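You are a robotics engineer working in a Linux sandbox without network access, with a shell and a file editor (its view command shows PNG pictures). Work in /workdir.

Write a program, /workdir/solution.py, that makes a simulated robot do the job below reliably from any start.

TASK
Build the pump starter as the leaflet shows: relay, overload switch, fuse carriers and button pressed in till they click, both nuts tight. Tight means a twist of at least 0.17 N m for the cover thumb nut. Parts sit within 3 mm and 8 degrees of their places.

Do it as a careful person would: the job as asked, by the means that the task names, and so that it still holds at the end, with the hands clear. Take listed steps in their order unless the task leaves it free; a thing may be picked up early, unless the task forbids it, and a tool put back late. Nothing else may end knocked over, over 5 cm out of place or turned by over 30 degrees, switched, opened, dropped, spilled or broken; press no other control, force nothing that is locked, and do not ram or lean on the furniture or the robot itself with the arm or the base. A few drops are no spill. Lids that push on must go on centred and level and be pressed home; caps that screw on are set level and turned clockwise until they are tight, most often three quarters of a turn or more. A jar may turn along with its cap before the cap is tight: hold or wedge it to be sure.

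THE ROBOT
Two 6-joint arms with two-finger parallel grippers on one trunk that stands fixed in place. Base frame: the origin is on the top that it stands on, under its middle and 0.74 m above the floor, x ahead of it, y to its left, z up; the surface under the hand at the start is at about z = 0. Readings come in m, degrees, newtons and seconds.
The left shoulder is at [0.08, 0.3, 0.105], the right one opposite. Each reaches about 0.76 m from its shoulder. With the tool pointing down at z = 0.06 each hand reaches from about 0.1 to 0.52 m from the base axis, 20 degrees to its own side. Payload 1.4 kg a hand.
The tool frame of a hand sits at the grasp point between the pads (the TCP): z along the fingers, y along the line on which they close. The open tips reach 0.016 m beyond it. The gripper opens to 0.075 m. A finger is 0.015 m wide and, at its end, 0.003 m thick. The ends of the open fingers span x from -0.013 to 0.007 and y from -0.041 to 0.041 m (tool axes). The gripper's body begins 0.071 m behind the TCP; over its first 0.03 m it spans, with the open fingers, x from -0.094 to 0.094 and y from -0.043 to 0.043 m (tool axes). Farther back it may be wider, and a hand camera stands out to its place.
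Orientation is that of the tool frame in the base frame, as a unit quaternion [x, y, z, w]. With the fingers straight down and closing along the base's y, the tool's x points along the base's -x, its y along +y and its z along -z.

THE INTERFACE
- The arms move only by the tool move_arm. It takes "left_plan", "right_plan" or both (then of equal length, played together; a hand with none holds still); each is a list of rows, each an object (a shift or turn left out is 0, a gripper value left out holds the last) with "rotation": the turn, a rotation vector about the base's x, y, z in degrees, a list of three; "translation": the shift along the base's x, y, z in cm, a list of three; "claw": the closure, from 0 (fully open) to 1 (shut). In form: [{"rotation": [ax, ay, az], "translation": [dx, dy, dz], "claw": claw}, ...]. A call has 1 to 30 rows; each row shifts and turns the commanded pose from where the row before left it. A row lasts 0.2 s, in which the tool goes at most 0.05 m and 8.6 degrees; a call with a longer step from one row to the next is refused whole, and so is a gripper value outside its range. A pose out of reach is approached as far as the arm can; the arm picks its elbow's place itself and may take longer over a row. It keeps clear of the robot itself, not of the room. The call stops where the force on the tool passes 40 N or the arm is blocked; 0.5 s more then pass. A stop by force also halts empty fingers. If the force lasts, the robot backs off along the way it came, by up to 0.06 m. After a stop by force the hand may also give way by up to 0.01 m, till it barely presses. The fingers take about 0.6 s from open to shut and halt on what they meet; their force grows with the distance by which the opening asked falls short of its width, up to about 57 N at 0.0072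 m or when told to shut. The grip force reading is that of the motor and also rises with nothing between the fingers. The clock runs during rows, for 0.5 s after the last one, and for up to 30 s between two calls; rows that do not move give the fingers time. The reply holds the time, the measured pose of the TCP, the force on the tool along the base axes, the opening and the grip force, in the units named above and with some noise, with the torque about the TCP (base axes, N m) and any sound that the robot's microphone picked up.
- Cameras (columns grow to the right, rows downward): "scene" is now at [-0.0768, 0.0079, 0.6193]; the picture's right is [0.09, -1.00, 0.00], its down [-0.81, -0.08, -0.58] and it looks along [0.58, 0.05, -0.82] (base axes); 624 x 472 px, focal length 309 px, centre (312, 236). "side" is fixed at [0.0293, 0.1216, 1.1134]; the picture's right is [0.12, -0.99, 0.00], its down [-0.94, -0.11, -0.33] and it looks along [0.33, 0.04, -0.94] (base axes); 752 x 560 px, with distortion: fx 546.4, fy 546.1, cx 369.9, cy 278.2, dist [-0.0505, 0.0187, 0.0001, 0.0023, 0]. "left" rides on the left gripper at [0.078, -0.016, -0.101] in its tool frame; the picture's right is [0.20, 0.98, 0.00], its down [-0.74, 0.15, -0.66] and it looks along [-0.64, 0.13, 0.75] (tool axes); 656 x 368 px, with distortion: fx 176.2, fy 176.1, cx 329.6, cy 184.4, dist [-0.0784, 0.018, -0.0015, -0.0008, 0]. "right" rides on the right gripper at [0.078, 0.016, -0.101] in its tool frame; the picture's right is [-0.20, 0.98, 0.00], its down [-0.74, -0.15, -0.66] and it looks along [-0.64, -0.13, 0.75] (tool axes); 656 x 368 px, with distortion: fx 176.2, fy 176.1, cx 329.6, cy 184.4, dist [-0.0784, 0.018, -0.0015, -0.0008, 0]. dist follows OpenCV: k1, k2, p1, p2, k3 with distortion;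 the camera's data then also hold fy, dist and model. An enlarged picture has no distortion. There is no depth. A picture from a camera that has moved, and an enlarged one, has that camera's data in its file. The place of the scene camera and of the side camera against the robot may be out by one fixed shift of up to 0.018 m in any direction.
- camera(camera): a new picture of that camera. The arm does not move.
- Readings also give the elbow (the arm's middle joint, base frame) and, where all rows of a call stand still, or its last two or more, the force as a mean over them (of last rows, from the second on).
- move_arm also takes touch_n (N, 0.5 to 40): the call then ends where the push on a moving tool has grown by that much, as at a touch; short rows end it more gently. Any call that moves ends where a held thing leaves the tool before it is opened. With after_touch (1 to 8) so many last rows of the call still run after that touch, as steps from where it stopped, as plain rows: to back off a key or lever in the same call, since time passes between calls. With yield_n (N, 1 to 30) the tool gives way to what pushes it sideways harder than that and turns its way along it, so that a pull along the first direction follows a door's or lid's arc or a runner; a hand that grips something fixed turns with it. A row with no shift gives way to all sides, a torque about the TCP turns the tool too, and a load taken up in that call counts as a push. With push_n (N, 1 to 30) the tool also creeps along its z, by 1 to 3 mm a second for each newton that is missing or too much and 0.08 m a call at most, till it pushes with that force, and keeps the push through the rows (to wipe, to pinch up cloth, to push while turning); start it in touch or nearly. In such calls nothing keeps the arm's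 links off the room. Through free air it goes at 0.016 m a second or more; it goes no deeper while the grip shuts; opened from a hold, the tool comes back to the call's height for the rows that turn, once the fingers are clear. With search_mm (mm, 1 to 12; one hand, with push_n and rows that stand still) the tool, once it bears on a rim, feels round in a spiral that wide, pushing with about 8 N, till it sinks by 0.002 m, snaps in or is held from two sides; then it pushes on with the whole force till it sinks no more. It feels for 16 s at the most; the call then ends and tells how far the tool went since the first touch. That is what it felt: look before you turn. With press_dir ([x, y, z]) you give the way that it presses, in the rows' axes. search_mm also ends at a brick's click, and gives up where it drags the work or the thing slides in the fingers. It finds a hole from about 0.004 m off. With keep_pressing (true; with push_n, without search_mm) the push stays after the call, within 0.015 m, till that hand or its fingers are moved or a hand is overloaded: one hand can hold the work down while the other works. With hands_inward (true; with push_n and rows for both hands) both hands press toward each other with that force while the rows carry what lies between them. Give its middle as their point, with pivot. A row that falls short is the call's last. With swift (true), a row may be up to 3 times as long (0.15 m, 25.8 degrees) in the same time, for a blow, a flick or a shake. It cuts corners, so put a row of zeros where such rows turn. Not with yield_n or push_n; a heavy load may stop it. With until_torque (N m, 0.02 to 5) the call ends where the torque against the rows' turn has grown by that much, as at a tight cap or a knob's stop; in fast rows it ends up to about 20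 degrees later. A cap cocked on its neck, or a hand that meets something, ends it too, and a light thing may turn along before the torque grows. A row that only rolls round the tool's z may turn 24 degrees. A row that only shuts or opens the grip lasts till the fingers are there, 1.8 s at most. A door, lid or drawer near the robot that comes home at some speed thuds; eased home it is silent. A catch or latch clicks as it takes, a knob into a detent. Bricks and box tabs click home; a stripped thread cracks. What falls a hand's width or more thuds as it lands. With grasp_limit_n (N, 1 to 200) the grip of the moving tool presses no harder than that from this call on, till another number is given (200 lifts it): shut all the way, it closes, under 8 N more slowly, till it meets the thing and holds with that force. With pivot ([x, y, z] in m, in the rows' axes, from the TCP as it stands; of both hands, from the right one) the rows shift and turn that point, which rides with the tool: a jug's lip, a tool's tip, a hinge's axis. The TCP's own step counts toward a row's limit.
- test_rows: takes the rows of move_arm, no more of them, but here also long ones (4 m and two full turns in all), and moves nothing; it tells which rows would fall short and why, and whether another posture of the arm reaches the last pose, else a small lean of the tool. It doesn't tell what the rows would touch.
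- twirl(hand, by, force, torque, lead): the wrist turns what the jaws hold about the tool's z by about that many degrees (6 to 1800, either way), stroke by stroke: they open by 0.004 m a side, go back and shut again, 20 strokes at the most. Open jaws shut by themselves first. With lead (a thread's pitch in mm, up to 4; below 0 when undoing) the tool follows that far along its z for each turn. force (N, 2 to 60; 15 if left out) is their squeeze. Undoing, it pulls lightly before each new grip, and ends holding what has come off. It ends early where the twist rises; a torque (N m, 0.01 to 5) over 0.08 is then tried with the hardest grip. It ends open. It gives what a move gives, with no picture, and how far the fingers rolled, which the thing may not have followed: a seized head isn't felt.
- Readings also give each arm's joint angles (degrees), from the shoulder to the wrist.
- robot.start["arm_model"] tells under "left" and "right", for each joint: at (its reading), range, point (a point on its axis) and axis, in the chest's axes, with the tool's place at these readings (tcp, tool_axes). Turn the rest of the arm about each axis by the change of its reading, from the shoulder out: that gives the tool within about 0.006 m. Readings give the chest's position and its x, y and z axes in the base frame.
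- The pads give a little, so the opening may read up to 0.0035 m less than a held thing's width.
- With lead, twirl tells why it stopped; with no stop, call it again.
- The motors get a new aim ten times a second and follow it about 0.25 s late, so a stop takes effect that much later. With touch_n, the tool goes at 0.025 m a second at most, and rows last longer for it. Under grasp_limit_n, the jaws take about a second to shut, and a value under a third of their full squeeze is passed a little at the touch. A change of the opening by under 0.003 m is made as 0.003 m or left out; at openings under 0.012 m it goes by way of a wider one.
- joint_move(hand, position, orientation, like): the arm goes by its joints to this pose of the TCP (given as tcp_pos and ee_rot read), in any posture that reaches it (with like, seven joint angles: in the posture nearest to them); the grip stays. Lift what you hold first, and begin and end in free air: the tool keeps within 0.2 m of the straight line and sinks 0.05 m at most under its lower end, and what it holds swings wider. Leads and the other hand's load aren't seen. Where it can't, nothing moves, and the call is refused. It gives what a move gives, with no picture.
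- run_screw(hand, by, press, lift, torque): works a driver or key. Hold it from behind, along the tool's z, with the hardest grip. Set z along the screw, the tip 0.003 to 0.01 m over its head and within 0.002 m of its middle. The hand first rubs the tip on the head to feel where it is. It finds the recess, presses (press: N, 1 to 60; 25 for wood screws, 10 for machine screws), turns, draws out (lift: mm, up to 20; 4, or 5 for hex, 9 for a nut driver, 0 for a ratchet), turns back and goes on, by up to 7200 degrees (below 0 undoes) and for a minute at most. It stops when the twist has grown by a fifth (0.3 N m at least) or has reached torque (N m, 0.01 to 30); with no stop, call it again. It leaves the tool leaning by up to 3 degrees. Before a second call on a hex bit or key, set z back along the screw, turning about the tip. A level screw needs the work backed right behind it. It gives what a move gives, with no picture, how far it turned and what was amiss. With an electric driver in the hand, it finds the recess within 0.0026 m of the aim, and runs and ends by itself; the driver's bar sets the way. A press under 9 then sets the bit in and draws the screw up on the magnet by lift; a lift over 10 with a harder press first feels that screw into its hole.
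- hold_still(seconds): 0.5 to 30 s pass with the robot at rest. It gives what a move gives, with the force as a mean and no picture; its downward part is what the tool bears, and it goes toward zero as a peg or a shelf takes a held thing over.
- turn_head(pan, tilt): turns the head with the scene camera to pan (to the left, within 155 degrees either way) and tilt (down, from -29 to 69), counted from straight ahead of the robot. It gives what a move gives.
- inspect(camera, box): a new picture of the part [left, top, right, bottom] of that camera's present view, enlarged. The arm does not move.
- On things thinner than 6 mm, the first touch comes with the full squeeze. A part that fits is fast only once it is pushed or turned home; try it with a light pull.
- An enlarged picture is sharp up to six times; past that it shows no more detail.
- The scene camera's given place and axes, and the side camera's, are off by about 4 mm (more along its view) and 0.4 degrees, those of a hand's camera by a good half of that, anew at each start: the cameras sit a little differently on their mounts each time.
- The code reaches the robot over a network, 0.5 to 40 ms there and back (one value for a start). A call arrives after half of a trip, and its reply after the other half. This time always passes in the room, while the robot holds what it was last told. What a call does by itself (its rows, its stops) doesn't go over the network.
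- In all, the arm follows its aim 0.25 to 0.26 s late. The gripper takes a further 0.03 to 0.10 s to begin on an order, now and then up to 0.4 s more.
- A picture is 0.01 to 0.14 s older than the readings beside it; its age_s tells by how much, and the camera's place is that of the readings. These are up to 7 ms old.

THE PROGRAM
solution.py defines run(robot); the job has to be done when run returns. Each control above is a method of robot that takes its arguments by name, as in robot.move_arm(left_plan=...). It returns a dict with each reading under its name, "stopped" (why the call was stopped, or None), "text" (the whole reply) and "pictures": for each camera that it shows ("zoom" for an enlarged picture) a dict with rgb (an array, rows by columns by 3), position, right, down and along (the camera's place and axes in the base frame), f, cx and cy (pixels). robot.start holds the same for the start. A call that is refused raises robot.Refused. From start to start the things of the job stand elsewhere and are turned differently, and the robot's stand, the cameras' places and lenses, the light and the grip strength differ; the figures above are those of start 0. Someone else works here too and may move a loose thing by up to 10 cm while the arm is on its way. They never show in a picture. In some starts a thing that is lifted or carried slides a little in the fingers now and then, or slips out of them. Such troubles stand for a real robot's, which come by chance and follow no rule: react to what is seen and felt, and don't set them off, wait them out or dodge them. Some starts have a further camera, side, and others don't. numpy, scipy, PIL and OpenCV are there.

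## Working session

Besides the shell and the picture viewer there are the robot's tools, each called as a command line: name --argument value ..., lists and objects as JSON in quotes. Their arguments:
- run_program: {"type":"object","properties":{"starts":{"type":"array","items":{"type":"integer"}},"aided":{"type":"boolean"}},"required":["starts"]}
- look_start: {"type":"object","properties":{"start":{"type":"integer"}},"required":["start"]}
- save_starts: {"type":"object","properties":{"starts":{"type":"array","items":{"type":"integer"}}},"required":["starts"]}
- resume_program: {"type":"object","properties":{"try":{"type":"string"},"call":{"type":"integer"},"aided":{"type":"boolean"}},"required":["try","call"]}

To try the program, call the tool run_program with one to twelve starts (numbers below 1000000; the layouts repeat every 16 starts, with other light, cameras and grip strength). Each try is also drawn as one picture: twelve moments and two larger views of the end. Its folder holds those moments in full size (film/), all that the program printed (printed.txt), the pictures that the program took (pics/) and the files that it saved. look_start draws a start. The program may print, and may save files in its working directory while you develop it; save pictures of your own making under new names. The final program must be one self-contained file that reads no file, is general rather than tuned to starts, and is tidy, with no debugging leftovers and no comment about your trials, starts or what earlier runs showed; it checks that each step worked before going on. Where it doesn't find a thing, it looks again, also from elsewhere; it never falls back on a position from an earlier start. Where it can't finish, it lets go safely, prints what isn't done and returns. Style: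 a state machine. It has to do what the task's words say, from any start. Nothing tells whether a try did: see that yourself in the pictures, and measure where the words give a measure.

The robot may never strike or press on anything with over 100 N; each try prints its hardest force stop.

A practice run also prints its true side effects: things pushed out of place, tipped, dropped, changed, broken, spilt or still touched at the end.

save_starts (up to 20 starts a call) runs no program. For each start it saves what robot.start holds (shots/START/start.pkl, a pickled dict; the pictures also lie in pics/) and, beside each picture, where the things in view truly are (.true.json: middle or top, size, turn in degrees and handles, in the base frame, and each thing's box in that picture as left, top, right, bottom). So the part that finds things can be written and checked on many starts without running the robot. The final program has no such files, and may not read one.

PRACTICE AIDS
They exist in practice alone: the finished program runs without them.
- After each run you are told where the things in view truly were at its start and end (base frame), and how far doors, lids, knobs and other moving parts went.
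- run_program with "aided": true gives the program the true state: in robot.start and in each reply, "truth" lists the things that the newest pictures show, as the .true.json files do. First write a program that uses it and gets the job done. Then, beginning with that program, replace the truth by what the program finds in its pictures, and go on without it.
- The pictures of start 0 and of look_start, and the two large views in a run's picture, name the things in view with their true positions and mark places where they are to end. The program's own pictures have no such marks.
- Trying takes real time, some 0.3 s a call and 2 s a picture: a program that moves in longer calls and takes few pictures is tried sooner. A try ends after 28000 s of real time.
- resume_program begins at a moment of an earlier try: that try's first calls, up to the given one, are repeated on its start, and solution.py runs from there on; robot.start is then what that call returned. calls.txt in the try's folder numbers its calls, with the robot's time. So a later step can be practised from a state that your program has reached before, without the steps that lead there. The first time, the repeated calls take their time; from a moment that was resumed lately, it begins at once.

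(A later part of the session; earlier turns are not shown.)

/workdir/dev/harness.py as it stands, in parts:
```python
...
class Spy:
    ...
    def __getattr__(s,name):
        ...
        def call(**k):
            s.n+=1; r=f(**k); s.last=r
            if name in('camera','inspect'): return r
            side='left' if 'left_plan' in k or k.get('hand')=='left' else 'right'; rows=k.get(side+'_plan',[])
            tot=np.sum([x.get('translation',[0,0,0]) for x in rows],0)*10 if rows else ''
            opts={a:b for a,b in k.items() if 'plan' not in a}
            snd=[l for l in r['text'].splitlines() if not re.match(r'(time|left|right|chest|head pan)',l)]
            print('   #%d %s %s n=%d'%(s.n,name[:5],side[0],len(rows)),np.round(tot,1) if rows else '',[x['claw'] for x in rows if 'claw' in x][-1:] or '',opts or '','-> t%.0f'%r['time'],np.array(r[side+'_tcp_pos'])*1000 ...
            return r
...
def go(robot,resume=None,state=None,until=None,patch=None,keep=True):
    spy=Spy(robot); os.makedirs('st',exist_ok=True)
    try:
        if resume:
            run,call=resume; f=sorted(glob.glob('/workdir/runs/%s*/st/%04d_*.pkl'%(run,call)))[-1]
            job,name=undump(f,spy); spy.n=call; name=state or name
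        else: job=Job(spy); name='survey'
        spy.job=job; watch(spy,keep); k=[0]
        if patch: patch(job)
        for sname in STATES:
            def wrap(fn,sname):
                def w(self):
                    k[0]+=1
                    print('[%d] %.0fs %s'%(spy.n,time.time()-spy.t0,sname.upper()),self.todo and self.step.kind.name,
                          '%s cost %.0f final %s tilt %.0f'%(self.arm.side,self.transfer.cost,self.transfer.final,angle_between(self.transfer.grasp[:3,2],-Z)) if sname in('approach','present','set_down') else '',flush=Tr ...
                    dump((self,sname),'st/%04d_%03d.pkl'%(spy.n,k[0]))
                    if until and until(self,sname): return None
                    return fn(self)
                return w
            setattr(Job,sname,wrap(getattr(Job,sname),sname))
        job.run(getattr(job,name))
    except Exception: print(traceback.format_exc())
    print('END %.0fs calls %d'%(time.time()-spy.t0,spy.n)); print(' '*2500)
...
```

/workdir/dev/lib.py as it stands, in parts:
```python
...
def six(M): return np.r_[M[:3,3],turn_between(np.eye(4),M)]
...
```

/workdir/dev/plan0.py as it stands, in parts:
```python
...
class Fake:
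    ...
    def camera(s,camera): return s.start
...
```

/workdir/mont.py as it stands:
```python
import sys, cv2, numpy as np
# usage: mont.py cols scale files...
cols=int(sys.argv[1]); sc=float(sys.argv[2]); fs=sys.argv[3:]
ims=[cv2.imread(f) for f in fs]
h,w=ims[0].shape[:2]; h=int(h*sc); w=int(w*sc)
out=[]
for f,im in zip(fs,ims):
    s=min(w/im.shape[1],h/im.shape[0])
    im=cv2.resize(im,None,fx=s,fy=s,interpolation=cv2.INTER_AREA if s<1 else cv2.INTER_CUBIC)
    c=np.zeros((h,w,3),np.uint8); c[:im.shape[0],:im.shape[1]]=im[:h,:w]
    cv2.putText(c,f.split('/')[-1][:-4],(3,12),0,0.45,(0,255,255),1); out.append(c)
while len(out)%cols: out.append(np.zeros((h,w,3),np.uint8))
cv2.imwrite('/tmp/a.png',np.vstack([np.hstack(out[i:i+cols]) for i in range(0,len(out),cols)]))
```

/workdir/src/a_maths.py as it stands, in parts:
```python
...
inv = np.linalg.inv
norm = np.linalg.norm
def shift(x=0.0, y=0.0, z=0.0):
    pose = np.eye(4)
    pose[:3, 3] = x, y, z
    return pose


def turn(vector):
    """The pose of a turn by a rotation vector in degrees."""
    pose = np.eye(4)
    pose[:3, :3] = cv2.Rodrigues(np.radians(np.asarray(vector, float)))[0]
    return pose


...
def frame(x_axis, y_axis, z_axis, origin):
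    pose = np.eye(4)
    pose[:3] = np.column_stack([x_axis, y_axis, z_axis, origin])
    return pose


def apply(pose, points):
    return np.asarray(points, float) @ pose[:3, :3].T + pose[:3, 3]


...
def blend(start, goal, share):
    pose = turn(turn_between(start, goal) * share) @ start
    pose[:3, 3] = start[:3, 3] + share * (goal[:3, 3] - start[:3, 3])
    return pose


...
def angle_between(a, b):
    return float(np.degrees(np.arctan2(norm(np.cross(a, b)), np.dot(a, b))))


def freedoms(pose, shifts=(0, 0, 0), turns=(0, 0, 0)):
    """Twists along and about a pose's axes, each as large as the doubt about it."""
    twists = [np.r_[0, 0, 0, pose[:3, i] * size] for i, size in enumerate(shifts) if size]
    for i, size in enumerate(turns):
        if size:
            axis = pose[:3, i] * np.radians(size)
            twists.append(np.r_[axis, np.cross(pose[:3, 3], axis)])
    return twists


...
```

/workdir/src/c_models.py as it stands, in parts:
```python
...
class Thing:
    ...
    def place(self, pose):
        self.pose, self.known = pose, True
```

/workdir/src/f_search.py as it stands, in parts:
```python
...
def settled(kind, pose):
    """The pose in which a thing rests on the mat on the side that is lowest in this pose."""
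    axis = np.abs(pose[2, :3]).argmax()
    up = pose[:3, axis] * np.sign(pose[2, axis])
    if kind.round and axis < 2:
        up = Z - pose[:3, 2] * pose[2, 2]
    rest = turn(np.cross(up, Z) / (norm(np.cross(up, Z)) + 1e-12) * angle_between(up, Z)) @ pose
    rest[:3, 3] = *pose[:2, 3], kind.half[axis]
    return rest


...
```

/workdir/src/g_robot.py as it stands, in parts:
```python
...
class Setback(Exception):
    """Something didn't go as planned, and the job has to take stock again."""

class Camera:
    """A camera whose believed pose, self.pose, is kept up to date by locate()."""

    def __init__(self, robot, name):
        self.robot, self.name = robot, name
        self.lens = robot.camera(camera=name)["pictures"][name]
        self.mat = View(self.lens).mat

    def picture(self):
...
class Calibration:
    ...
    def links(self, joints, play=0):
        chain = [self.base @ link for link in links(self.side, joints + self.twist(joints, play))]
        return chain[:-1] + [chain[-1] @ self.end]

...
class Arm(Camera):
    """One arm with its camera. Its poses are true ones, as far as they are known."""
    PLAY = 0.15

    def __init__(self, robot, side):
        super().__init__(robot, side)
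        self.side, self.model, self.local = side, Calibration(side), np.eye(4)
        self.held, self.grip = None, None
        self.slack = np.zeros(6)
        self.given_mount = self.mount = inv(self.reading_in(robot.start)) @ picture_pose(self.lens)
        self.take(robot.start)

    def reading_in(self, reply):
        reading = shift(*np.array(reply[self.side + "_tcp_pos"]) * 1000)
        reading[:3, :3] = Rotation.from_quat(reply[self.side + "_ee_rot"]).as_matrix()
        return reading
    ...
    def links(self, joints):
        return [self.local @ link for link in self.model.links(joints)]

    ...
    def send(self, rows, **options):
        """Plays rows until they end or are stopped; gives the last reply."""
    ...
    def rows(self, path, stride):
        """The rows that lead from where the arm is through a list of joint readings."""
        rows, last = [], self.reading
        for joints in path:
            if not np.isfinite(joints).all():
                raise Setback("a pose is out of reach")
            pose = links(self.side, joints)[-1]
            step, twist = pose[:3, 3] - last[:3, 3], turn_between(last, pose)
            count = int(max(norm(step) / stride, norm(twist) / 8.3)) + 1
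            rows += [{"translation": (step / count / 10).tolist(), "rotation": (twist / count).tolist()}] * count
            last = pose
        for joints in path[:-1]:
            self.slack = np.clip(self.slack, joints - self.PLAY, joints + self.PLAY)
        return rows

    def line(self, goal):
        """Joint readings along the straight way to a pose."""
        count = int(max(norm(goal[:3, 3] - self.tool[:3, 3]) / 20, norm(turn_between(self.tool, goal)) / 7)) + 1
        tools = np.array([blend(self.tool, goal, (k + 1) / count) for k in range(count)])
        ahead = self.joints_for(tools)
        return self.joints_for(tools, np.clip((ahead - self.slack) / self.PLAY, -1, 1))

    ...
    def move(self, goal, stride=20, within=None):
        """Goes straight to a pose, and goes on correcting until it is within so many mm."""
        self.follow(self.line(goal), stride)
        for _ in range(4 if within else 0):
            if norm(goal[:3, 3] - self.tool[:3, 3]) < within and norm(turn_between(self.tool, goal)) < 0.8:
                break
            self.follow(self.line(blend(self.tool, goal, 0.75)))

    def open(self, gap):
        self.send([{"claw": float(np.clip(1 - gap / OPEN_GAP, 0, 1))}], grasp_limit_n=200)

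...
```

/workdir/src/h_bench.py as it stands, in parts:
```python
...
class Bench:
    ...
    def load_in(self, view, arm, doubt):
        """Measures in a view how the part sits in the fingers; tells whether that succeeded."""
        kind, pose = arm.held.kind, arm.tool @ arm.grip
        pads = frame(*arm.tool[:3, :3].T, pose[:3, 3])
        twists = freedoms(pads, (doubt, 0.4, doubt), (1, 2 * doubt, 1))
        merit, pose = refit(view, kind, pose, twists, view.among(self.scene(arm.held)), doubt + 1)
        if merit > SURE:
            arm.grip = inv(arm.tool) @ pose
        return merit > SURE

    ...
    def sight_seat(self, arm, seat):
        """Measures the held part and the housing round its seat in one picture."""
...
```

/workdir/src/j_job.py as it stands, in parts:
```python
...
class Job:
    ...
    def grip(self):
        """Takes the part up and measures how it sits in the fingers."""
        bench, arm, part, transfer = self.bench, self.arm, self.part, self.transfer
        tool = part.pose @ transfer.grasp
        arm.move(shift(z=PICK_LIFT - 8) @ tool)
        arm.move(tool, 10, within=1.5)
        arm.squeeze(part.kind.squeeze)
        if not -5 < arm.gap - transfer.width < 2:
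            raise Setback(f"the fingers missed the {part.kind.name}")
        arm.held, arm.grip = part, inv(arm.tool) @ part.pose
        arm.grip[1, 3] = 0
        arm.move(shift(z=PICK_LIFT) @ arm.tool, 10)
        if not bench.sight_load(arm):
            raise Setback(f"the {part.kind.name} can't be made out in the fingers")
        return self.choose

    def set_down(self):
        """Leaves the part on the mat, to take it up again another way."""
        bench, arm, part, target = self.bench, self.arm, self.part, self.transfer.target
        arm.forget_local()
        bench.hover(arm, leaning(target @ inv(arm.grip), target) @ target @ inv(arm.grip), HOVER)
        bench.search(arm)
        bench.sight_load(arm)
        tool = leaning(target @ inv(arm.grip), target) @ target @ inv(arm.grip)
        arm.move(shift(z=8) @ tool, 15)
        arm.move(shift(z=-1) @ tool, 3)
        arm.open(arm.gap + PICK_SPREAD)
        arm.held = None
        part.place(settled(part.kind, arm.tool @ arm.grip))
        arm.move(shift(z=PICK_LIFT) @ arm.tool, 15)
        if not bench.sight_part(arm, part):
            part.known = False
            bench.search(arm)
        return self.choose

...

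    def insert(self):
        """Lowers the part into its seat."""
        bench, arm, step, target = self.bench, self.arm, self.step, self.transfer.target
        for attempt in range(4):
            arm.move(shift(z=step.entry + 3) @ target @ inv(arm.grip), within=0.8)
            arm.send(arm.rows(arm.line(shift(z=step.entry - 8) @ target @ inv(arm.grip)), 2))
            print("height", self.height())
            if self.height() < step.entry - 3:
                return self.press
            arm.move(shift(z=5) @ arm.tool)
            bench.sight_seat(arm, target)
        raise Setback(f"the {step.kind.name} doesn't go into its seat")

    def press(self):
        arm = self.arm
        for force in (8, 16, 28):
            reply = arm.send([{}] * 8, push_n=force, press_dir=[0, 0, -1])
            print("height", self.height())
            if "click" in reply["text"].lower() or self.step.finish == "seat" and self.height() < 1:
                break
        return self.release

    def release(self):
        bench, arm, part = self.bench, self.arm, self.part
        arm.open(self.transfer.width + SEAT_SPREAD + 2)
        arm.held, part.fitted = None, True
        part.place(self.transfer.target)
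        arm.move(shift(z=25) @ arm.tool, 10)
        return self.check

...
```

View /tmp/a.png

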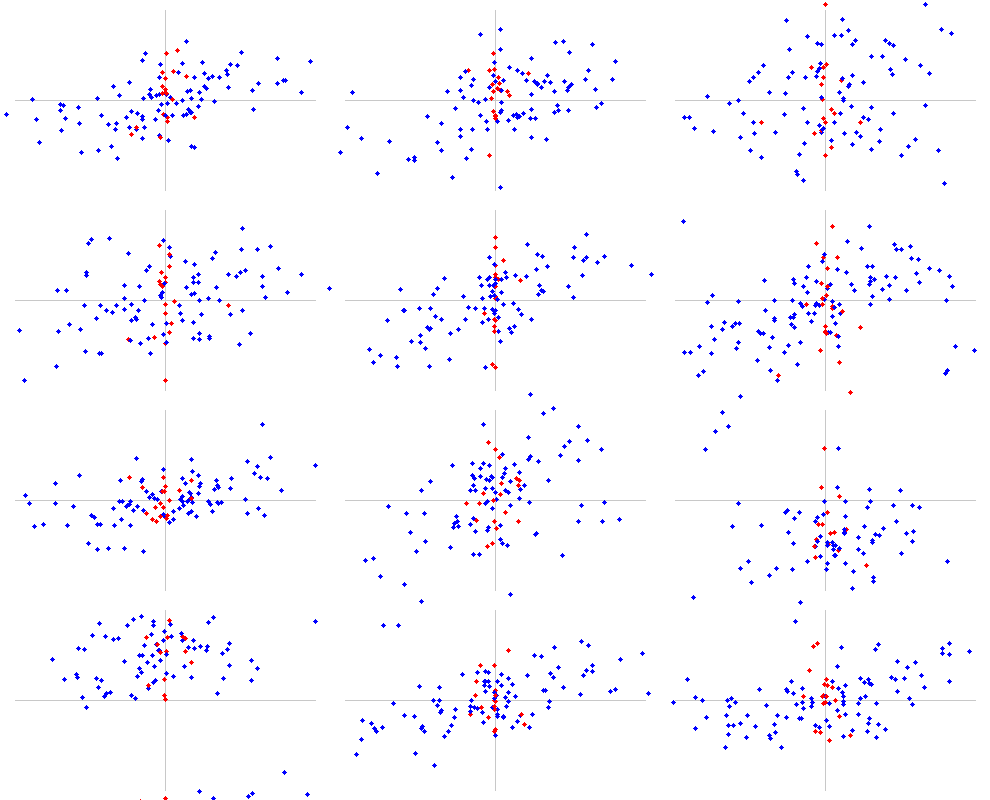

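```bash
cd /workdir && python - <<'E'
p='/workdir/src/g_robot.py'; s=open(p).read()
s=s.replace('''    """One arm with its camera. Its poses are true ones, as far as they are known."""
    PLAY = 0.15
''','''    """One arm with its camera. Its poses are true ones, as far as they are known.

    A joint trails its command by LAG and its link trails the joint by PLAY; drag and slack keep
    track of the side to which each does so.
    """
    LAG, PLAY = 0.15, 0.15
''')
s=s.replace("self.slack = np.zeros(6)\n","self.drag, self.slack = np.zeros((2, 6))\n")
s=s.replace('''        rows, last = [], self.reading
        for joints in path:
            if not np.isfinite(joints).all():
                raise Setback("a pose is out of reach")
            pose = links(self.side, joints)[-1]
''','''        if not np.isfinite(path).all():
            raise Setback("a pose is out of reach")
        rows, last, drag = [], self.reading, self.drag
        for before, joints in zip([self.joints, *path], path):
            self.drag = np.clip(self.drag + (joints - before) / 0.08, -1, 1)
            pose = links(self.side, joints + self.LAG * (self.drag - drag))[-1]
''')
s=s.replace('''    def open(self, gap):''','''    def push(self, force, seconds, **options):
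        """Presses straight down; gives the reply."""
        return self.send([{}] * round(seconds / 0.2), push_n=force, press_dir=[0, 0, -1], **options)

    def open(self, gap):''')
open(p,'w').write(s)

p='/workdir/src/a_maths.py'; s=open(p).read()
s=s.replace('''def freedoms(''','''def aligned(pose, vector, goal):
    """The pose turned about its origin by the least turn that takes a vector to the goal."""
    axis = np.cross(vector, goal)
    turned = turn(axis / (norm(axis) + 1e-12) * angle_between(vector, goal)) @ pose
    turned[:3, 3] = pose[:3, 3]
    return turned


def freedoms(''')
open(p,'w').write(s)

p='/workdir/src/f_search.py'; s=open(p).read()
s=s.replace('''    rest = turn(np.cross(up, Z) / (norm(np.cross(up, Z)) + 1e-12) * angle_between(up, Z)) @ pose
    rest[:3, 3] = *pose[:2, 3], kind.half[axis]
    return rest
''','''    return shift(z=kind.half[axis] - pose[2, 3]) @ aligned(pose, up, Z)


def squared(kind, grip):
    """The pose in the tool's frame that a thing takes when the pads close on it."""
    if kind.round or kind is COVER:
        grip = aligned(grip, grip[:3, 2], grip[:3, 2] * (1, 0, 1))
        return shift(y=-apply(grip, Z * kind.handle[1])[1]) @ grip
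    axis = np.abs(grip[1, :3]).argmax()
    return shift(y=-grip[1, 3]) @ aligned(grip, grip[:3, axis], Y * np.sign(grip[1, axis]))
''')
open(p,'w').write(s)

p='/workdir/src/h_bench.py'; s=open(p).read()
s=s.replace('''        kind, pose = arm.held.kind, arm.tool @ arm.grip
        pads = frame(*arm.tool[:3, :3].T, pose[:3, 3])
        twists = freedoms(pads, (doubt, 0.4, doubt), (1, 2 * doubt, 1))
''','''        kind = arm.held.kind
        pose = arm.tool @ squared(kind, arm.grip)
        pads = frame(*arm.tool[:3, :3].T, apply(pose, Z * kind.handle[1]))
        twists = freedoms(pads, (doubt, 0.4, doubt), (0.3, 2 * doubt, 0.3))
        twists += freedoms(pose, turns=(0, 0, doubt)) if kind is COVER else []
''')
open(p,'w').write(s)

p='/workdir/src/j_job.py'; s=open(p).read()
s=s.replace('''        arm.held, arm.grip = part, inv(arm.tool) @ part.pose
        arm.grip[1, 3] = 0
''','''        arm.held, arm.grip = part, squared(part.kind, inv(arm.tool) @ part.pose)
''')
a=s.index('    def insert(self)'); b=s.index('    def press(self)')
s=s[:a]+'''    def miss(self):
        """How far the foot of the held part is, at worst, from straight above its place."""
        kind = self.step.kind
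        foot = [(0, 0, -kind.half[2])] if kind.round else [(x, 0, -kind.half[2]) for x in kind.half[0] * np.array([-1, 1])]
        return norm((apply(self.arm.tool @ self.arm.grip, foot) - apply(self.transfer.target, foot))[:, :2], axis=1).max()

    def insert(self):
        """Lowers the part into its seat."""
        bench, arm, step, target = self.bench, self.arm, self.step, self.transfer.target
        for attempt in range(3):
            for _ in range(6):
                print("miss %.2f height %.1f" % (self.miss(), self.height()))
                if self.miss() < 0.6:
                    break
                height = np.clip(self.height() - 0.7, step.entry + 2, step.entry + 6)
                arm.move(blend(arm.tool, shift(z=height) @ target @ inv(arm.grip), 0.8), 0.8)
            arm.push(8, 1.6)
            print("miss %.2f height %.1f" % (self.miss(), self.height()))
            if self.height() > step.entry - 3:
                arm.push(10, 1, search_mm=3)
                print("miss %.2f height %.1f" % (self.miss(), self.height()))
            if self.height() < step.entry - 3:
                return self.press
            arm.move(shift(z=7) @ arm.tool, within=2)
            bench.sight_seat(arm, target)
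        raise Setback(f"the {step.kind.name} doesn't go into its seat")

'''+s[b:]
s=s.replace("reply = arm.send([{}] * 8, push_n=force, press_dir=[0, 0, -1])","reply = arm.push(force, 1.6)")
s=s.replace('''        arm.move(shift(z=8) @ tool, 15)
        arm.move(shift(z=-1) @ tool, 3)
''','''        arm.move(shift(z=4) @ tool, 15)
        arm.push(2, 1)
        print("set down at", (arm.tool - tool)[:3, 3])
''')
open(p,'w').write(s)
p='/workdir/dev/harness.py'; s=open(p).read()
s=s.replace("spy.n=call; name=state or name","spy.n=call; name=state or name\n            for a in job.bench.arms: a.__dict__.setdefault('drag',np.zeros(6))")
open(p,'w').write(s)
E
cat > solution.py <<'E'
import sys; sys.path.insert(0,'/workdir/dev')
from harness import *
def run(robot):
    go(robot,resume=('013',68),until=lambda job,name: job.step.kind is OVERLOAD)
E
```

```text
(no output)
```

resume_program --try "013_start0" --call 68

```text
start 0: the program ran to its end; ended at 244 s after 75 calls; force stops 1, the hardest at 40 N; side effects: none; picture: runs/015_start0/film.png
truly, at the start (base frame, m): run capacitor middle [0.505, 0.277, 0.031], turned 12.0 degrees; terminal block middle [0.397, 0.207, 0.011], turned 154.0 degrees; cable grommet middle [0.504, 0.134, 0.011], turned -146.0 degrees; cable grommet middle [0.459, 0.109, 0.011], turned 121.0 degrees; starter cover middle [0.24, -0.116, 0.032], turned -131.0 degrees; start relay middle [0.385, 0.335, 0.011], turned 153.0 degrees; overload switch middle [0.341, 0.422, 0.009], turned -15.0 degrees; fuse carrier middle [0.473, 0.224, 0.007], turned -145.0 degrees; fuse carrier middle [0.286, 0.261, 0.007], turned 115.0 degrees; cover thumb nut middle [0.394, 0.038, 0.009], turned -100.0 degrees; cover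 thumb nut middle [0.367, -0.025, 0.009], turned 103.0 degrees; stop button middle [0.194, 0.087, 0.008], turned 29.0 degrees; leaflet middle [0.522, -0.148, 0.133], turned -133.0 degrees
truly, at the end (base frame, m): run capacitor middle [0.505, 0.277, 0.031], turned 12.0 degrees; terminal block middle [0.335, 0.119, 0.023], turned 45.0 degrees; cable grommet middle [0.504, 0.134, 0.011], turned -146.0 degrees; cable grommet middle [0.459, 0.109, 0.011], turned 121.0 degrees; starter cover middle [0.24, -0.116, 0.032], turned -131.0 degrees; start relay middle [0.342, 0.065, 0.031], turned -135.0 degrees; overload switch middle [0.341, 0.422, 0.009], turned -15.0 degrees; fuse carrier middle [0.473, 0.224, 0.007], turned -145.0 degrees; fuse carrier middle [0.286, 0.261, 0.007], turned 115.0 degrees; cover thumb nut middle [0.394, 0.038, 0.009], turned -100.0 degrees; cover thumb nut middle [0.367, -0.025, 0.009], turned 103.0 degrees; stop button middle [0.194, 0.087, 0.008], turned 29.0 degrees; leaflet middle [0.522, -0.148, 0.133], turned -133.0 degrees
```

```bash
cd /workdir/runs/015_start0; cat printed.txt | sed 's/  */ /g; s/move_ //; s/.press_dir.: \[0, 0, -1\]//' | cut -c1-330
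```

```text
[68] 0s PRESENT terminal block left cost 9 final True tilt 1
 #69 l n=20 [-52. -88.9 45.2] -> t142 [342.9 123. 104.4] F [3.8, -1.6, 0.3] T [0.02, 0.1, 0.04] g15.1/38 
 fit 0070_1_hous 0.78 [-0.87 0.59 0.04 0.18 0.18 0.21] 1839
 fit 0071_2_termi 0.56 [-0.33 0.18 -3.06 0.25 0.15 0.21] 
 #72 l n=2 [ -2.6 3.2 -26.4] -> t144 [342. 125.8 80.5] F [0.2, 0.0, 1.4] T [0.03, 0.07, -0.03] g15.1/38 
 #73 l n=1 [3.2 0.5 0.2] -> t145 [343.6 127. 80.3] F [-2.3, 2.3, -0.3] T [0.04, 0.06, 0.0] g15.1/37 
 #74 l n=4 [ -2.6 -2.2 -25.5] -> t146 [343.3 125.1 54.9] F [0.3, -0.1, 1.1] T [0.06, 0.02, -0.02] g15.1/37 
 fit 0075_3_hous 0.75 [-0. 0.03 -0.1 -0.02 -0.24 0.03] 1236
 fit 0075_4_termi 0.58 [-0.09 -0. -0.07 0.33 0.27 0.38] 
[75] 26s INSERT terminal block 
miss 1.35 height 11.7
 #76 l n=2 [-1.1 0.2 0.9] -> t147 [342. 125.4 53.1] F [1.6, -1.5, -0.8] T [0.03, -0.02, 0.0] g15.1/37 
miss 1.13 height 9.9
 #77 l n=5 [2.6 2. 0.4] -> t149 [343.5 126.5 53.6] F [1.9, -1.8, 0.6] T [-0.03, 0.04, -0.04] g15.1/37 
miss 0.15 height 10.4
 #78 l n=8 [0 0 0] {'push_n': 8, } -> t151 [342.5 126.3 42.1] F [0.43, -1.27, 5.37] T [-0.12, 0.19, 0.0] g15.1/38 
miss 0.60 height -0.7
[78] 32s PRESS terminal block 
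 #79 l n=8 [0 0 0] {'push_n': 8, } -> t153 [342.7 126.1 41.8] F [0.4, -2.17, 9.31] T [-0.13, 0.29, 0.02] g15.1/38 
height -1.1413440249732787
[79] 35s RELEASE terminal block 
 #80 l n=1 [0 0 0] [0.6786666666666666] {'grasp_limit_n': 200} -> t154 [342.3 127.3 35.3] F [-1.26, -0.39, 4.79] T [-0.06, -0.03, -0.03] g24.0/0 
 #81 l n=4 [ 0.5 0.2 26.7] -> t155 [343.4 126.8 51.1] F [0.7, -1.8, -0.5] T [-0.06, 0.0, -0.01] g24.0/0 
[81] 37s CHECK terminal block 
 fit 0082_5_hous 0.74 [-0.13 0.14 -0.14 0.03 0.09 0. ] 1530
 fit 0083_6_termi 0.70 [ 0.45 0.42 0.28 2.17 0.13 -0.11] 
seated 0.7039678758756427 [ 0.45 0.42 0.28 2.17 0.13 -0.11]
[83] 40s CHOOSE relay 
[83] 44s APPROACH relay left cost 31 final False tilt 90
 #84 l n=1 [0 0 0] [0.41333333333333333] {'grasp_limit_n': 200} -> t161 [343.3 127.1 51.6] F [-0.11, 0.33, -1.49] T [-0.06, -0.01, 0.0] g44.0/0 
 #85 l n=19 [ 44.3 210.1 20.6] -> t166 [388.6 337.2 75.9] F [-5.9, -1.7, -1.8] T [0.05, -0.09, 0.07] g44.0/0 
 fit 0087_7_relay 0.82 [-3.16 -0.62 -0.77 0.03 -0.2 -0.72] 
[87] 54s GRIP relay 
 #88 l n=2 [ -5.3 -1.7 -30.2] -> t167 [384.3 335.9 46. ] F [2.4, -0.2, 1.9] T [0.04, 0.08, 0.04] g44.0/0 
 #89 l n=4 [ -1.1 0.8 -24.5] -> t168 [383.2 336.5 22.2] F [1.6, 0.2, 1.1] T [0.04, 0.09, 0.06] g44.0/0 
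 #90 l n=1 [0 0 0] [1.0] {'grasp_limit_n': 45.0} -> t170 [383. 336.2 21.3] F [0.12, -0.46, 0.33] T [0.0, -0.04, -0.04] g27.3/41 
 #91 l n=4 [ 0.9 -1.1 35.5] -> t171 [382.7 335.3 52.2] F [-0.8, -1.3, -2.3] T [0.02, -0.04, 0.0] g27.3/41 
 fit 0092_8_relay 0.74 [-0.5 0.08 1.35 -0.2 -0.53 0.04] 
[92] 60s CHOOSE relay 
[92] 65s SET_DOWN relay left cost 31 final False tilt 90
 #93 l n=17 [-123.9 6.6 20.7] -> t180 [260.6 341.8 76. ] F [1.6, -0.2, 0.2] T [-0.05, -0.07, -0.01] g27.3/41 
 fit 0095_9_relay 0.73 [ 0.48 0.17 0.35 0.09 -0.11 -0.29] 
 #96 l n=6 [ -0.7 0.8 -53.9] -> t182 [260.1 342.5 23.1] F [0.5, 0.6, 1.7] T [0.0, 0.09, -0.08] g27.3/41 
 #97 l n=5 [0 0 0] {'push_n': 2, } -> t184 [259.8 342.8 18.8] F [1.69, -0.2, 3.22] T [0.14, 0.05, 0.06] g27.3/41 
set down at [ 0.08 1.32 -0.37]
 #98 l n=1 [0 0 0] [0.42266666666666675] {'grasp_limit_n': 200} -> t185 [259.8 342.6 18. ] F [1.53, -0.57, 2.23] T [0.02, 0.11, 0.01] g43.2/0 
 #99 l n=4 [ 2. -0.5 34.7] -> t186 [259.7 341.6 48.6] F [-1.3, 1.0, -1.4] T [0.05, -0.02, -0.05] g43.2/0 
 fit 0100_0_relay 0.84 [-0.8 -0.37 -0.51 -0.12 -0.12 0.05] 
 fit 0100_1_overl 0.86 [ 0.72 3.01 0.92 0.87 0. -0. ] 
[100] 88s CHOOSE relay 
[100] 92s APPROACH relay left cost 21 final False tilt 53
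 #101 l n=1 [0 0 0] [0.41333333333333333] {'grasp_limit_n': 200} -> t190 [259.9 341.7 48.7] F [-0.07, 0.79, -1.23] T [0.05, -0.03, -0.03] g43.2/0 
 #102 l n=6 [ 0.3 8.2 28.7] -> t192 [261.1 350.2 78.4] F [-1.4, -2.0, -0.1] T [0.03, 0.01, -0.04] g43.2/0 
 fit 0104_2_relay 0.87 [-3.25 -0.54 0.39 0.21 0.02 -0.06] 
[104] 101s GRIP relay 
 #105 l n=2 [ -2.8 -1.7 -30.4] -> t194 [259.3 349.1 50.4] F [1.2, 0.8, 1.7] T [-0.07, 0.12, 0.06] g43.2/0 
 #106 l n=4 [ 1.7 -0.8 -23.9] -> t195 [259.4 348.5 25.9] F [0.5, 0.9, 1.9] T [-0.02, 0.04, -0.03] g43.2/0 
 #107 l n=1 [0 0 0] [1.0] {'grasp_limit_n': 45.0} -> t196 [259.7 348. 25.5] F [-0.1, 0.44, 0.69] T [-0.03, 0.04, 0.0] g27.0/45 
 #108 l n=4 [ 1.2 1.3 34.4] -> t198 [261. 349.1 56.3] F [-1.1, -0.7, -1.7] T [0.03, -0.05, -0.01] g27.0/45 
 fit 0109_3_relay 0.84 [ 0.67 -0.33 0.46 -0.14 2.65 0.21] 
[109] 108s CHOOSE relay 
[109] 110s SET_DOWN relay left cost 17 final False tilt 56
 #110 l n=17 [-4.9 -5.6 26.2] -> t205 [256.2 342.2 85.2] F [1.0, 0.4, 0.7] T [-0.03, -0.01, -0.03] g27.0/44 
 fit 0112_4_relay 0.65 [-0.19 -0.22 -3.12 -0.14 -0.37 0.03] 
 #113 l n=6 [ -0.7 2.3 -50.7] -> t207 [255.9 344.7 35.9] F [4.6, -1.6, 1.6] T [-0.01, 0.08, -0.06] g27.0/45 
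 #114 l n=5 [0 0 0] {'push_n': 2, } -> t208 [256.1 345.7 32.6] F [-0.66, -1.3, 4.46] T [-0.09, 0.07, 0.01] g27.0/45 
set down at [-0.14 3.08 1.52]
 #115 l n=1 [0 0 0] [0.42666666666666664] {'grasp_limit_n': 200} -> t209 [257.7 345. 31.9] F [0.01, -0.75, 2.76] T [0.02, 0.04, -0.04] g43.2/0 
 #116 l n=4 [ 1.5 -0. 35.1] -> t210 [256.5 345.7 61.5] F [-3.6, 3.2, -3.7] T [-0.03, -0.06, -0.02] g43.2/0 
 fit 0117_5_relay 0.91 [-2.3 -0.38 0.91 0.45 0.92 0.43] 
 fit 0117_6_overl 0.82 [-0.06 -1.73 2.46 0.43 -0. -0. ] 
[117] 135s CHOOSE relay 
[117] 135s APPROACH relay left cost 9 final True tilt 12
 #118 l n=1 [0 0 0] [0.4933333333333333] {'grasp_limit_n': 200} -> t212 [257.2 345.7 62.7] F [-1.3, 0.46, -1.51] T [-0.04, -0.04, 0.0] g38.1/0 
 #119 l n=18 [-1. 5.8 28.9] -> t216 [255.6 351.9 91.4] F [-2.9, -1.4, -3.4] T [0.07, -0.03, 0.02] g38.1/0 
 fit 0121_7_relay 0.90 [-0.18 -0.46 -1.14 -0.42 0.87 -0.2 ] 
 fit 0121_8_overl 0.86 [-0.66 0.76 -2.29 -1.49 -0. 0. ] 
 fit 0121_9_fuse 0.70 [ 0.2 -2.32 3.12 2.26 0. -0. ] 
[121] 144s GRIP relay 
 #122 l n=2 [ 0.6 -4.5 -32.1] -> t218 [257.3 348.7 62.3] F [0.7, 1.0, 3.2] T [0.02, 0.08, -0.01] g38.1/0 
 #123 l n=4 [ -1.8 2.5 -25.8] -> t219 [255.7 349.2 36.2] F [-3.6, -0.4, -0.7] T [0.07, -0.06, -0.02] g38.1/0 
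 #124 l n=1 [0 0 0] [1.0] {'grasp_limit_n': 45.0} -> t221 [255.7 350. 35.6] F [0.34, -0.4, 0.54] T [-0.01, 0.01, 0.01] g21.1/45 
 #125 l n=4 [ 1.6 -0.5 34.9] -> t222 [255.1 348.7 66.9] F [-1.3, 1.7, -3.8] T [0.02, -0.05, -0.06] g21.1/44 
 fit 0126_0_relay 0.85 [ 0.1 -0.3 0.83 -0.62 0.26 0.09] 
[126] 152s CHOOSE relay 
[126] 152s PRESENT relay left cost 8 final True tilt 11
 #127 l n=17 [ 89.2 -275.3 42.2] -> t226 [345.2 73.6 112.4] F [0.7, -1.0, 0.6] T [0.04, 0.03, 0.0] g21.1/45 
 fit 0128_1_hous 0.72 [-0.93 -0.74 -0.54 -0.19 -0.03 0.19] 2182
 fit 0129_2_relay 0.88 [-0.01 0.03 0.06 -0.11 0.37 0.01] 
 #130 l n=2 [ -0.2 1.9 -28.6] -> t228 [345.3 75.7 84.3] F [1.4, -1.8, 0.7] T [0.06, 0.0, 0.04] g21.1/45 
 #131 l n=4 [ -1.9 -2. -21.3] -> t229 [344.5 74.2 63.5] F [1.9, -2.1, 1.2] T [0.04, 0.06, 0.0] g21.1/45 
 fit 0132_3_hous 0.71 [ 1.21 0.78 0.34 0.39 0.02 -0.14] 1276
 fit 0132_4_relay 0.88 [-0.37 0.69 0.58 0.03 1.02 0.12] 
[132] 166s INSERT relay 
miss 1.60 height 14.6
 #133 l n=3 [-0.5 -1.7 1.4] -> t231 [342.7 72.1 61.2] F [-3.7, 4.7, -1.7] T [-0.04, -0.03, -0.04] g21.1/45 
miss 2.03 height 12.3
 #134 l n=4 [ 2.2 2.1 -0.4] -> t232 [344.3 73.3 61. ] F [-0.9, 0.1, -1.0] T [-0.03, 0.01, 0.02] g21.1/45 
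miss 0.61 height 12.0
 #135 l n=1 [-0.3 -0.4 -0.5] -> t233 [344.1 73.3 59.9] F [2.1, -1.9, -0.9] T [-0.02, 0.05, 0.01] g21.1/45 
miss 0.18 height 10.8
 #136 l n=8 [0 0 0] {'push_n': 8, } -> t235 [344.2 72.5 54.3] F [2.32, -2.34, 6.23] T [-0.04, 0.11, 0.0] g21.1/45 
miss 1.00 height 5.5
[136] 175s PRESS relay 
 #137 l n=8 [0 0 0] {'push_n': 8, } -> t237 [343.3 71.9 52.5] F [3.03, -2.72, 10.22] T [0.01, 0.13, -0.03] g21.1/45 
height 3.6740864719662483
 #138 l n=8 [0 0 0] {'push_n': 16, } -> t239 [343.5 72.7 47.7] F [1.88, -1.88, 14.68] T [-0.08, 0.14, 0.03] g21.1/45 heard: snap
height -0.9373300230361288
 #139 l n=8 [0 0 0] {'push_n': 28, } -> t241 [344.1 72.9 46.2] F [-0.76, 0.45, 23.16] T [-0.05, 0.32, 0.02] g21.3/45 
height -2.100337045816282
[139] 184s RELEASE relay 
 #140 l n=1 [0 0 0] [0.5986666666666667] {'grasp_limit_n': 200} -> t242 [344.5 71.5 28.9] F [-2.7, 1.91, 20.65] T [0.06, 0.07, -0.03] g30.2/0 stopped in row 1 (left hand): the force on the tool passed its limit at 40 N (the readings are from after the stop); the commanded pose is now the measured one stops so far: 1, the hardest
 #141 l n=4 [ 1.4 0.8 26.9] -> t244 [347.1 70.4 51.3] F [4.2, -4.1, -0.7] T [0.02, 0.05, -0.01] g30.2/0 stops so far: 1, the hardest at 40 N
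[141] 187s CHECK relay 
 fit 0142_5_hous 0.73 [-0.51 -0.37 -0.43 -0.23 0.11 0.31] 1956
 fit 0143_6_relay 0.79 [-0.49 -0.18 -0.21 -1.14 0.67 -0.72] 
seated 0.7919603665160064 [-0.49 -0.18 -0.21 -1.14 0.67 -0.72]
[143] 190s CHOOSE overload switch 
END 190s calls 143
 
```

```bash
cd /workdir; python mont.py 2 1 runs/015_start0/fits/0109_3*.jpg runs/015_start0/fits/0112_4*.jpg runs/015_start0/fits/0071_2*.jpg runs/015_start0/fits/0132_4*.jpg
```

```text
(no output)
```

View /tmp/a.png

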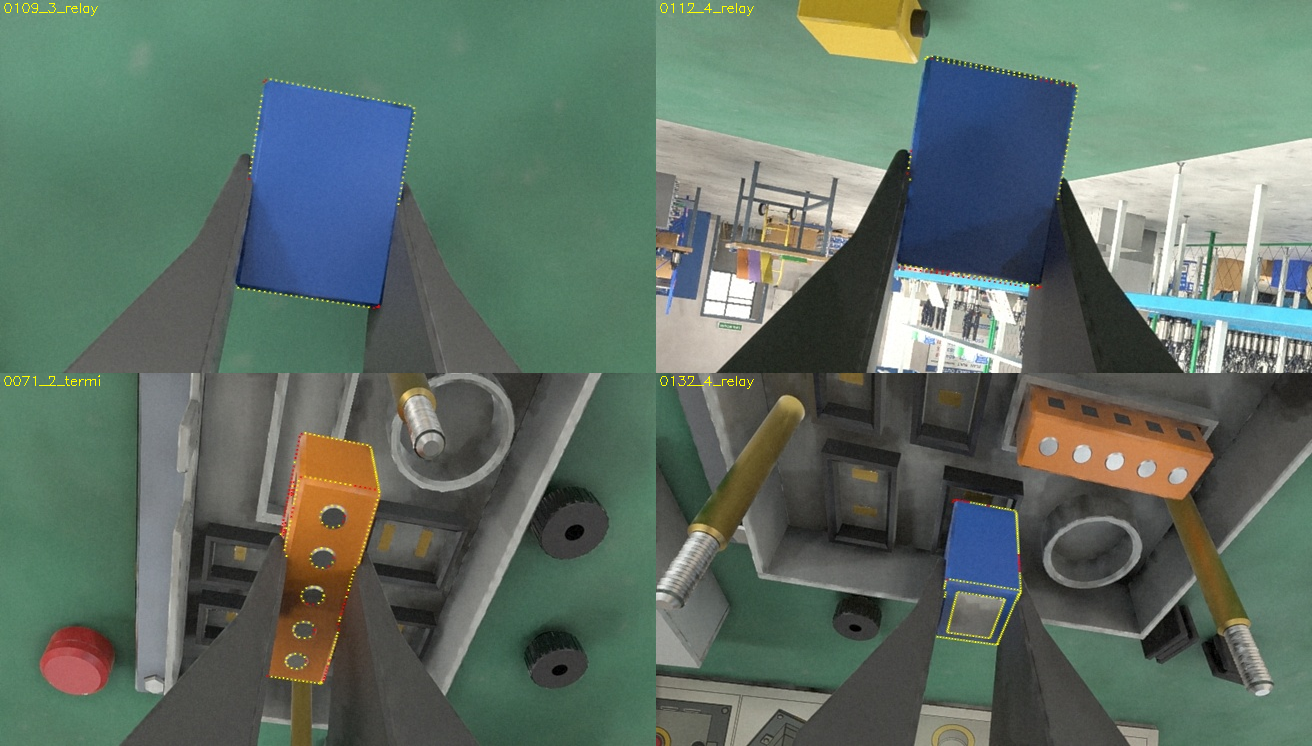

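```bash
cd /workdir && python - <<'E'
p='/workdir/src/j_job.py'; s=open(p).read()
s=s.replace('''if "click" in reply["text"].lower() or''','''if heard(reply, "click", "snap") or''')
s=s.replace("for force in (8, 16, 28):","for force in (16, 24, 30):")
s=s.replace('''        bench, arm, part = self.bench, self.arm, self.part
        arm.open(self.transfer.width + SEAT_SPREAD + 2)
''','''        bench, arm, part = self.bench, self.arm, self.part
        arm.push(1, 2)
        bench.sight_seat(arm, self.transfer.target)
        print("SEATED", six(inv(self.transfer.target) @ arm.tool @ arm.grip))
        arm.open(self.transfer.width + SEAT_SPREAD + 2)
''')
open(p,'w').write(s)
p='/workdir/src/g_robot.py'; s=open(p).read()
s=s.replace('''class Camera:''','''def heard(reply, *sounds):
    return any(sound in line for line in reply["text"].splitlines() if line.startswith("heard") for sound in sounds)


class Camera:''',1)
open(p,'w').write(s)
p='/workdir/dev/harness.py'; s=open(p).read()
s=s.replace("(time|left|right|chest|head pan)","(time|left|right|chest|head pan|stops so far|stopped in)").replace("if 'plan' not in a}","if 'plan' not in a and a!='press_dir'}")
s=s.replace("print('   #%d %s %s n=%d'%(s.n,name[:5],side[0],len(rows))","print(' #%d %s%s n%d'%(s.n,'' if name=='move_arm' else name+' ',side[0],len(rows))").replace("r['stopped'] or '',' '","(r['stopped'] or '')[:110],' '")
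open(p,'w').write(s)
E
cat > show.sh <<'E'
#!/bin/bash
# show.sh RUN [grep -v pattern]
cat /workdir/runs/$1*/printed.txt | sed 's/  */ /g; s/\[0 0 0\]//; s/grasp_limit_n/gl/; s/\([0-9]\.[0-9][0-9]\)[0-9]*/\1/g; s/[,'"'"']//g' | cut -c1-${W:-260}
E
chmod +x show.sh
cat > solution.py <<'E'
import sys; sys.path.insert(0,'/workdir/dev')
from harness import *
def run(robot):
    go(robot,resume=('015',143),until=lambda job,name: name=='insert' and job.step.kind is NUT)
E
```

```text
(no output)
```

resume_program --try "015_start0" --call 143

```text
start 0: the program ran to its end; ended at 346 s after 63 calls; force stops 0; side effects: none; picture: runs/016_start0/film.png
truly, at the start (base frame, m): run capacitor middle [0.505, 0.277, 0.031], turned 12.0 degrees; terminal block middle [0.397, 0.207, 0.011], turned 154.0 degrees; cable grommet middle [0.504, 0.134, 0.011], turned -146.0 degrees; cable grommet middle [0.459, 0.109, 0.011], turned 121.0 degrees; starter cover middle [0.24, -0.116, 0.032], turned -131.0 degrees; start relay middle [0.385, 0.335, 0.011], turned 153.0 degrees; overload switch middle [0.341, 0.422, 0.009], turned -15.0 degrees; fuse carrier middle [0.473, 0.224, 0.007], turned -145.0 degrees; fuse carrier middle [0.286, 0.261, 0.007], turned 115.0 degrees; cover thumb nut middle [0.394, 0.038, 0.009], turned -100.0 degrees; cover thumb nut middle [0.367, -0.025, 0.009], turned 103.0 degrees; stop button middle [0.194, 0.087, 0.008], turned 29.0 degrees; leaflet middle [0.522, -0.148, 0.133], turned -133.0 degrees
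truly, at the end (base frame, m): run capacitor middle [0.505, 0.277, 0.031], turned 12.0 degrees; terminal block middle [0.335, 0.119, 0.023], turned 45.0 degrees; cable grommet middle [0.504, 0.134, 0.011], turned -146.0 degrees; cable grommet middle [0.459, 0.109, 0.011], turned 121.0 degrees; starter cover middle [0.24, -0.116, 0.032], turned -131.0 degrees; start relay middle [0.342, 0.065, 0.031], turned -135.0 degrees; overload switch middle [0.313, 0.035, 0.032], turned -135.0 degrees; fuse carrier middle [0.473, 0.224, 0.007], turned -145.0 degrees; fuse carrier middle [0.356, 0.282, 0.007], turned 114.0 degrees; cover thumb nut middle [0.394, 0.038, 0.009], turned -100.0 degrees; cover thumb nut middle [0.367, -0.025, 0.009], turned 103.0 degrees; stop button middle [0.194, 0.087, 0.008], turned 29.0 degrees
```

```bash
cd /workdir; ./show.sh 016 | grep -v '^ #.*n[0-9]* \[.*\] -> ' 
```

```text
[143] 0s CHOOSE overload switch 
[143] 3s APPROACH overload switch left cost 21 final False tilt 46
 #144 l n1  [0.36] {gl: 200} -> t248 [345.4 71.4 28.8] F [-3.39 1.85 1.44] T [-0.08 -0.09 -0.01] g47.8/0 
 fit 0147_1_overl 0.83 [ 0.21 0.05 0.25 -0.04 0.18 -0.14] 
 fit 0147_2_fuse 0.79 [ 0.21 -3.77 -1.21 -1.23 -0. -0. ] 
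 fit 0147_3_capac 0.88 [ 1.07 -3.95 -0.56 0. 0. 1.99] 
[147] 13s GRIP overload switch 
 #150 l n1  [1.0] {gl: 45.0} -> t256 [336. 419.4 11.6] F [-0.3 -1.01 0.44] T [-0.06 0.03 -0.07] g31.3/45 
 fit 0152_4_overl 0.77 [-1.32 0.94 1.89 0.31 -1.1 -0.22] 
[152] 21s CHOOSE overload switch 
[152] 22s SET_DOWN overload switch left cost 17 final False tilt 45
 fit 0155_5_overl 0.74 [ 0.63 0.21 -2.57 0.22 0.9 -0.25] 
 #157 l n5  {push_n: 2} -> t267 [364.8 429.2 30.9] F [-0.13 -0.15 3.67] T [-0.14 0.15 -0.01] g31.1/45 
set down at [-0.56 0.27 0.33]
 #158 l n1  [0.37] {gl: 200} -> t268 [365.8 429.6 31.1] F [0.36 -0.34 2.06] T [0.02 0.04 -0.01] g47.0/0 
 fit 0160_6_overl 0.97 [ 0.05 0.51 1.46 0.51 -0. 0.01] 
[160] 41s CHOOSE overload switch 
[160] 41s APPROACH overload switch left cost 9 final True tilt 0
 #161 l n1  [0.54] {gl: 200} -> t270 [365.8 429.8 60.6] F [-2.11 0.66 -0.89] T [0.02 -0.01 -0.01] g34.0/0 
 fit 0164_7_overl 0.77 [-0.17 1.3 2.05 0.19 0.1 -0.36] 
[164] 48s GRIP overload switch 
 #168 l n1  [1.0] {gl: 45.0} -> t280 [357.2 433. 34.6] F [0.81 0.83 0.58] T [-0.04 0.02 -0.03] g17.3/39 
 fit 0170_8_overl 0.71 [ 0.09 -2.29 -1.96 -0.44 0.5 0.14] 
[170] 54s CHOOSE overload switch 
[170] 54s PRESENT overload switch left cost 9 final True tilt 1
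 fit 0172_9_hous 0.73 [ 1.41 -0.59 0.72 -0.15 -0.38 -0.21] 2153
 fit 0173_0_overl 0.64 [-0.15 -0.28 -0.36 -0.47 0.39 0.1 ] 
 fit 0176_1_hous 0.69 [-1.07 0.58 -0.21 0.22 0.28 0.16] 1066
 fit 0176_2_overl 0.76 [-0.26 1.36 1.46 1.04 0.39 0.05] 
[176] 69s INSERT overload switch 
miss 2.93 height 15.5
miss 0.72 height 13.4
miss 1.24 height 12.4
miss 0.13 height 13.1
 #180 l n8  {push_n: 8} -> t295 [317. 41.9 56.2] F [2.7 -2.48 6.63] T [-0.12 -0.05 0.02] g17.3/40 
miss 3.43 height 8.3
 #181 l n5  {push_n: 10 search_mm: 3} -> t311 [316. 41. 55.1] F [-0.61 1.23 10.88] T [-0.25 -0.05 -0.09] g17.3/40 the left tool went since the first touch: [-0.00 -0.00 -0.00]
miss 4.45 height 7.6
 fit 0187_3_hous 0.71 [ 0.57 -0.12 0.24 0.02 -0.02 -0.17] 1059
 fit 0187_4_overl 0.70 [-0.46 1.02 1. 0.7 0.41 -0.05] 
miss 2.84 height 9.3
miss 1.38 height 10.0
miss 1.07 height 10.5
miss 0.97 height 10.8
miss 0.53 height 11.1
 #192 l n8  {push_n: 8} -> t322 [315.3 44.1 48.5] F [1.84 -2.62 5.27] T [-0.02 -0.04 -0.1] g17.3/40 
miss 0.62 height 1.5
[192] 118s PRESS overload switch 
 #193 l n8  {push_n: 16} -> t324 [314.9 44.9 46.8] F [2.8 -3.59 14.06] T [0.11 0.08 -0.02] g17.3/40 heard: snap
height -0.21
[193] 121s RELEASE overload switch 
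 #194 l n10  {push_n: 1} -> t327 [315.3 45.1 47.3] F [-2.36 1.55 6.45] T [0.28 0.21 0.0] g17.3/39 
 fit 0195_5_hous 0.68 [-0.55 0.39 -0.75 0.1 -0.08 0.16] 957
 fit 0195_6_overl 0.72 [-0.41 0.15 0.11 0.31 -0.17 -0.1 ] 
SEATED [-0.34 1.67 0.94 -0.5 -0.55 0.07]
 #196 l n1  [0.64] {gl: 200} -> t328 [314.6 45.3 31.9] F [-2.13 1.93 2.38] T [-0.01 0.02 -0.03] g26.2/0 
[197] 130s CHECK overload switch 
 fit 0198_7_hous 0.72 [ 0.11 -1.16 0.82 -0.43 -0.05 0.17] 1885
 fit 0199_8_overl 0.65 [ 0.92 -0.22 -0.37 -0.31 -1.34 1.78] 
seated 0.64 [ 0.92 -0.22 -0.37 -0.31 -1.34 1.78]
[199] 134s CHOOSE fuse carrier 
[199] 137s APPROACH fuse carrier left cost 34 final False tilt 127
 #200 l n1  [0.30] {gl: 200} -> t335 [316.5 44. 54.2] F [2.43 -3.16 -0.21] T [0.0 0.01 -0.01] g52.4/0 
 fit 0203_9_fuse 0.80 [ 0.88 0.1 0.1 -1.1 -0.08 0.05] 
[203] 150s GRIP fuse carrier 
 #206 l n1  [1.0] {gl: 45.0} -> t346 [281.2 262.6 13.8] F [-0.56 -0.17 0.44] T [0.08 0.01 0.01] g0.0/27 
Setback: the fingers missed the fuse carrier
[206] 154s RECOVER fuse carrier 
END 154s calls 206
 
```

```bash
cd /workdir; grep -E '^(139|14[0-5]) ' runs/015_start0/calls.txt runs/016_start0/calls.txt; python mont.py 2 1 runs/016_start0/fits/0170_8*.jpg runs/016_start0/fits/0173_0*.jpg runs/016_start0/fits/0176_1*.jpg runs/016_start0/fits/0195_6*.jpg
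```

```text
runs/015_start0/calls.txt:139 241.3 s move_arm
runs/015_start0/calls.txt:140 242.2 s move_arm
runs/015_start0/calls.txt:141 243.6 s move_arm
runs/015_start0/calls.txt:142 243.6 s inspect
runs/015_start0/calls.txt:143 243.9 s inspect
runs/016_start0/calls.txt:139 241.2 s move_arm
runs/016_start0/calls.txt:140 242.2 s move_arm
runs/016_start0/calls.txt:141 243.5 s move_arm
runs/016_start0/calls.txt:142 243.6 s inspect
runs/016_start0/calls.txt:143 243.9 s inspect
runs/016_start0/calls.txt:144 247.5 s move_arm
runs/016_start0/calls.txt:145 252.0 s move_arm
```

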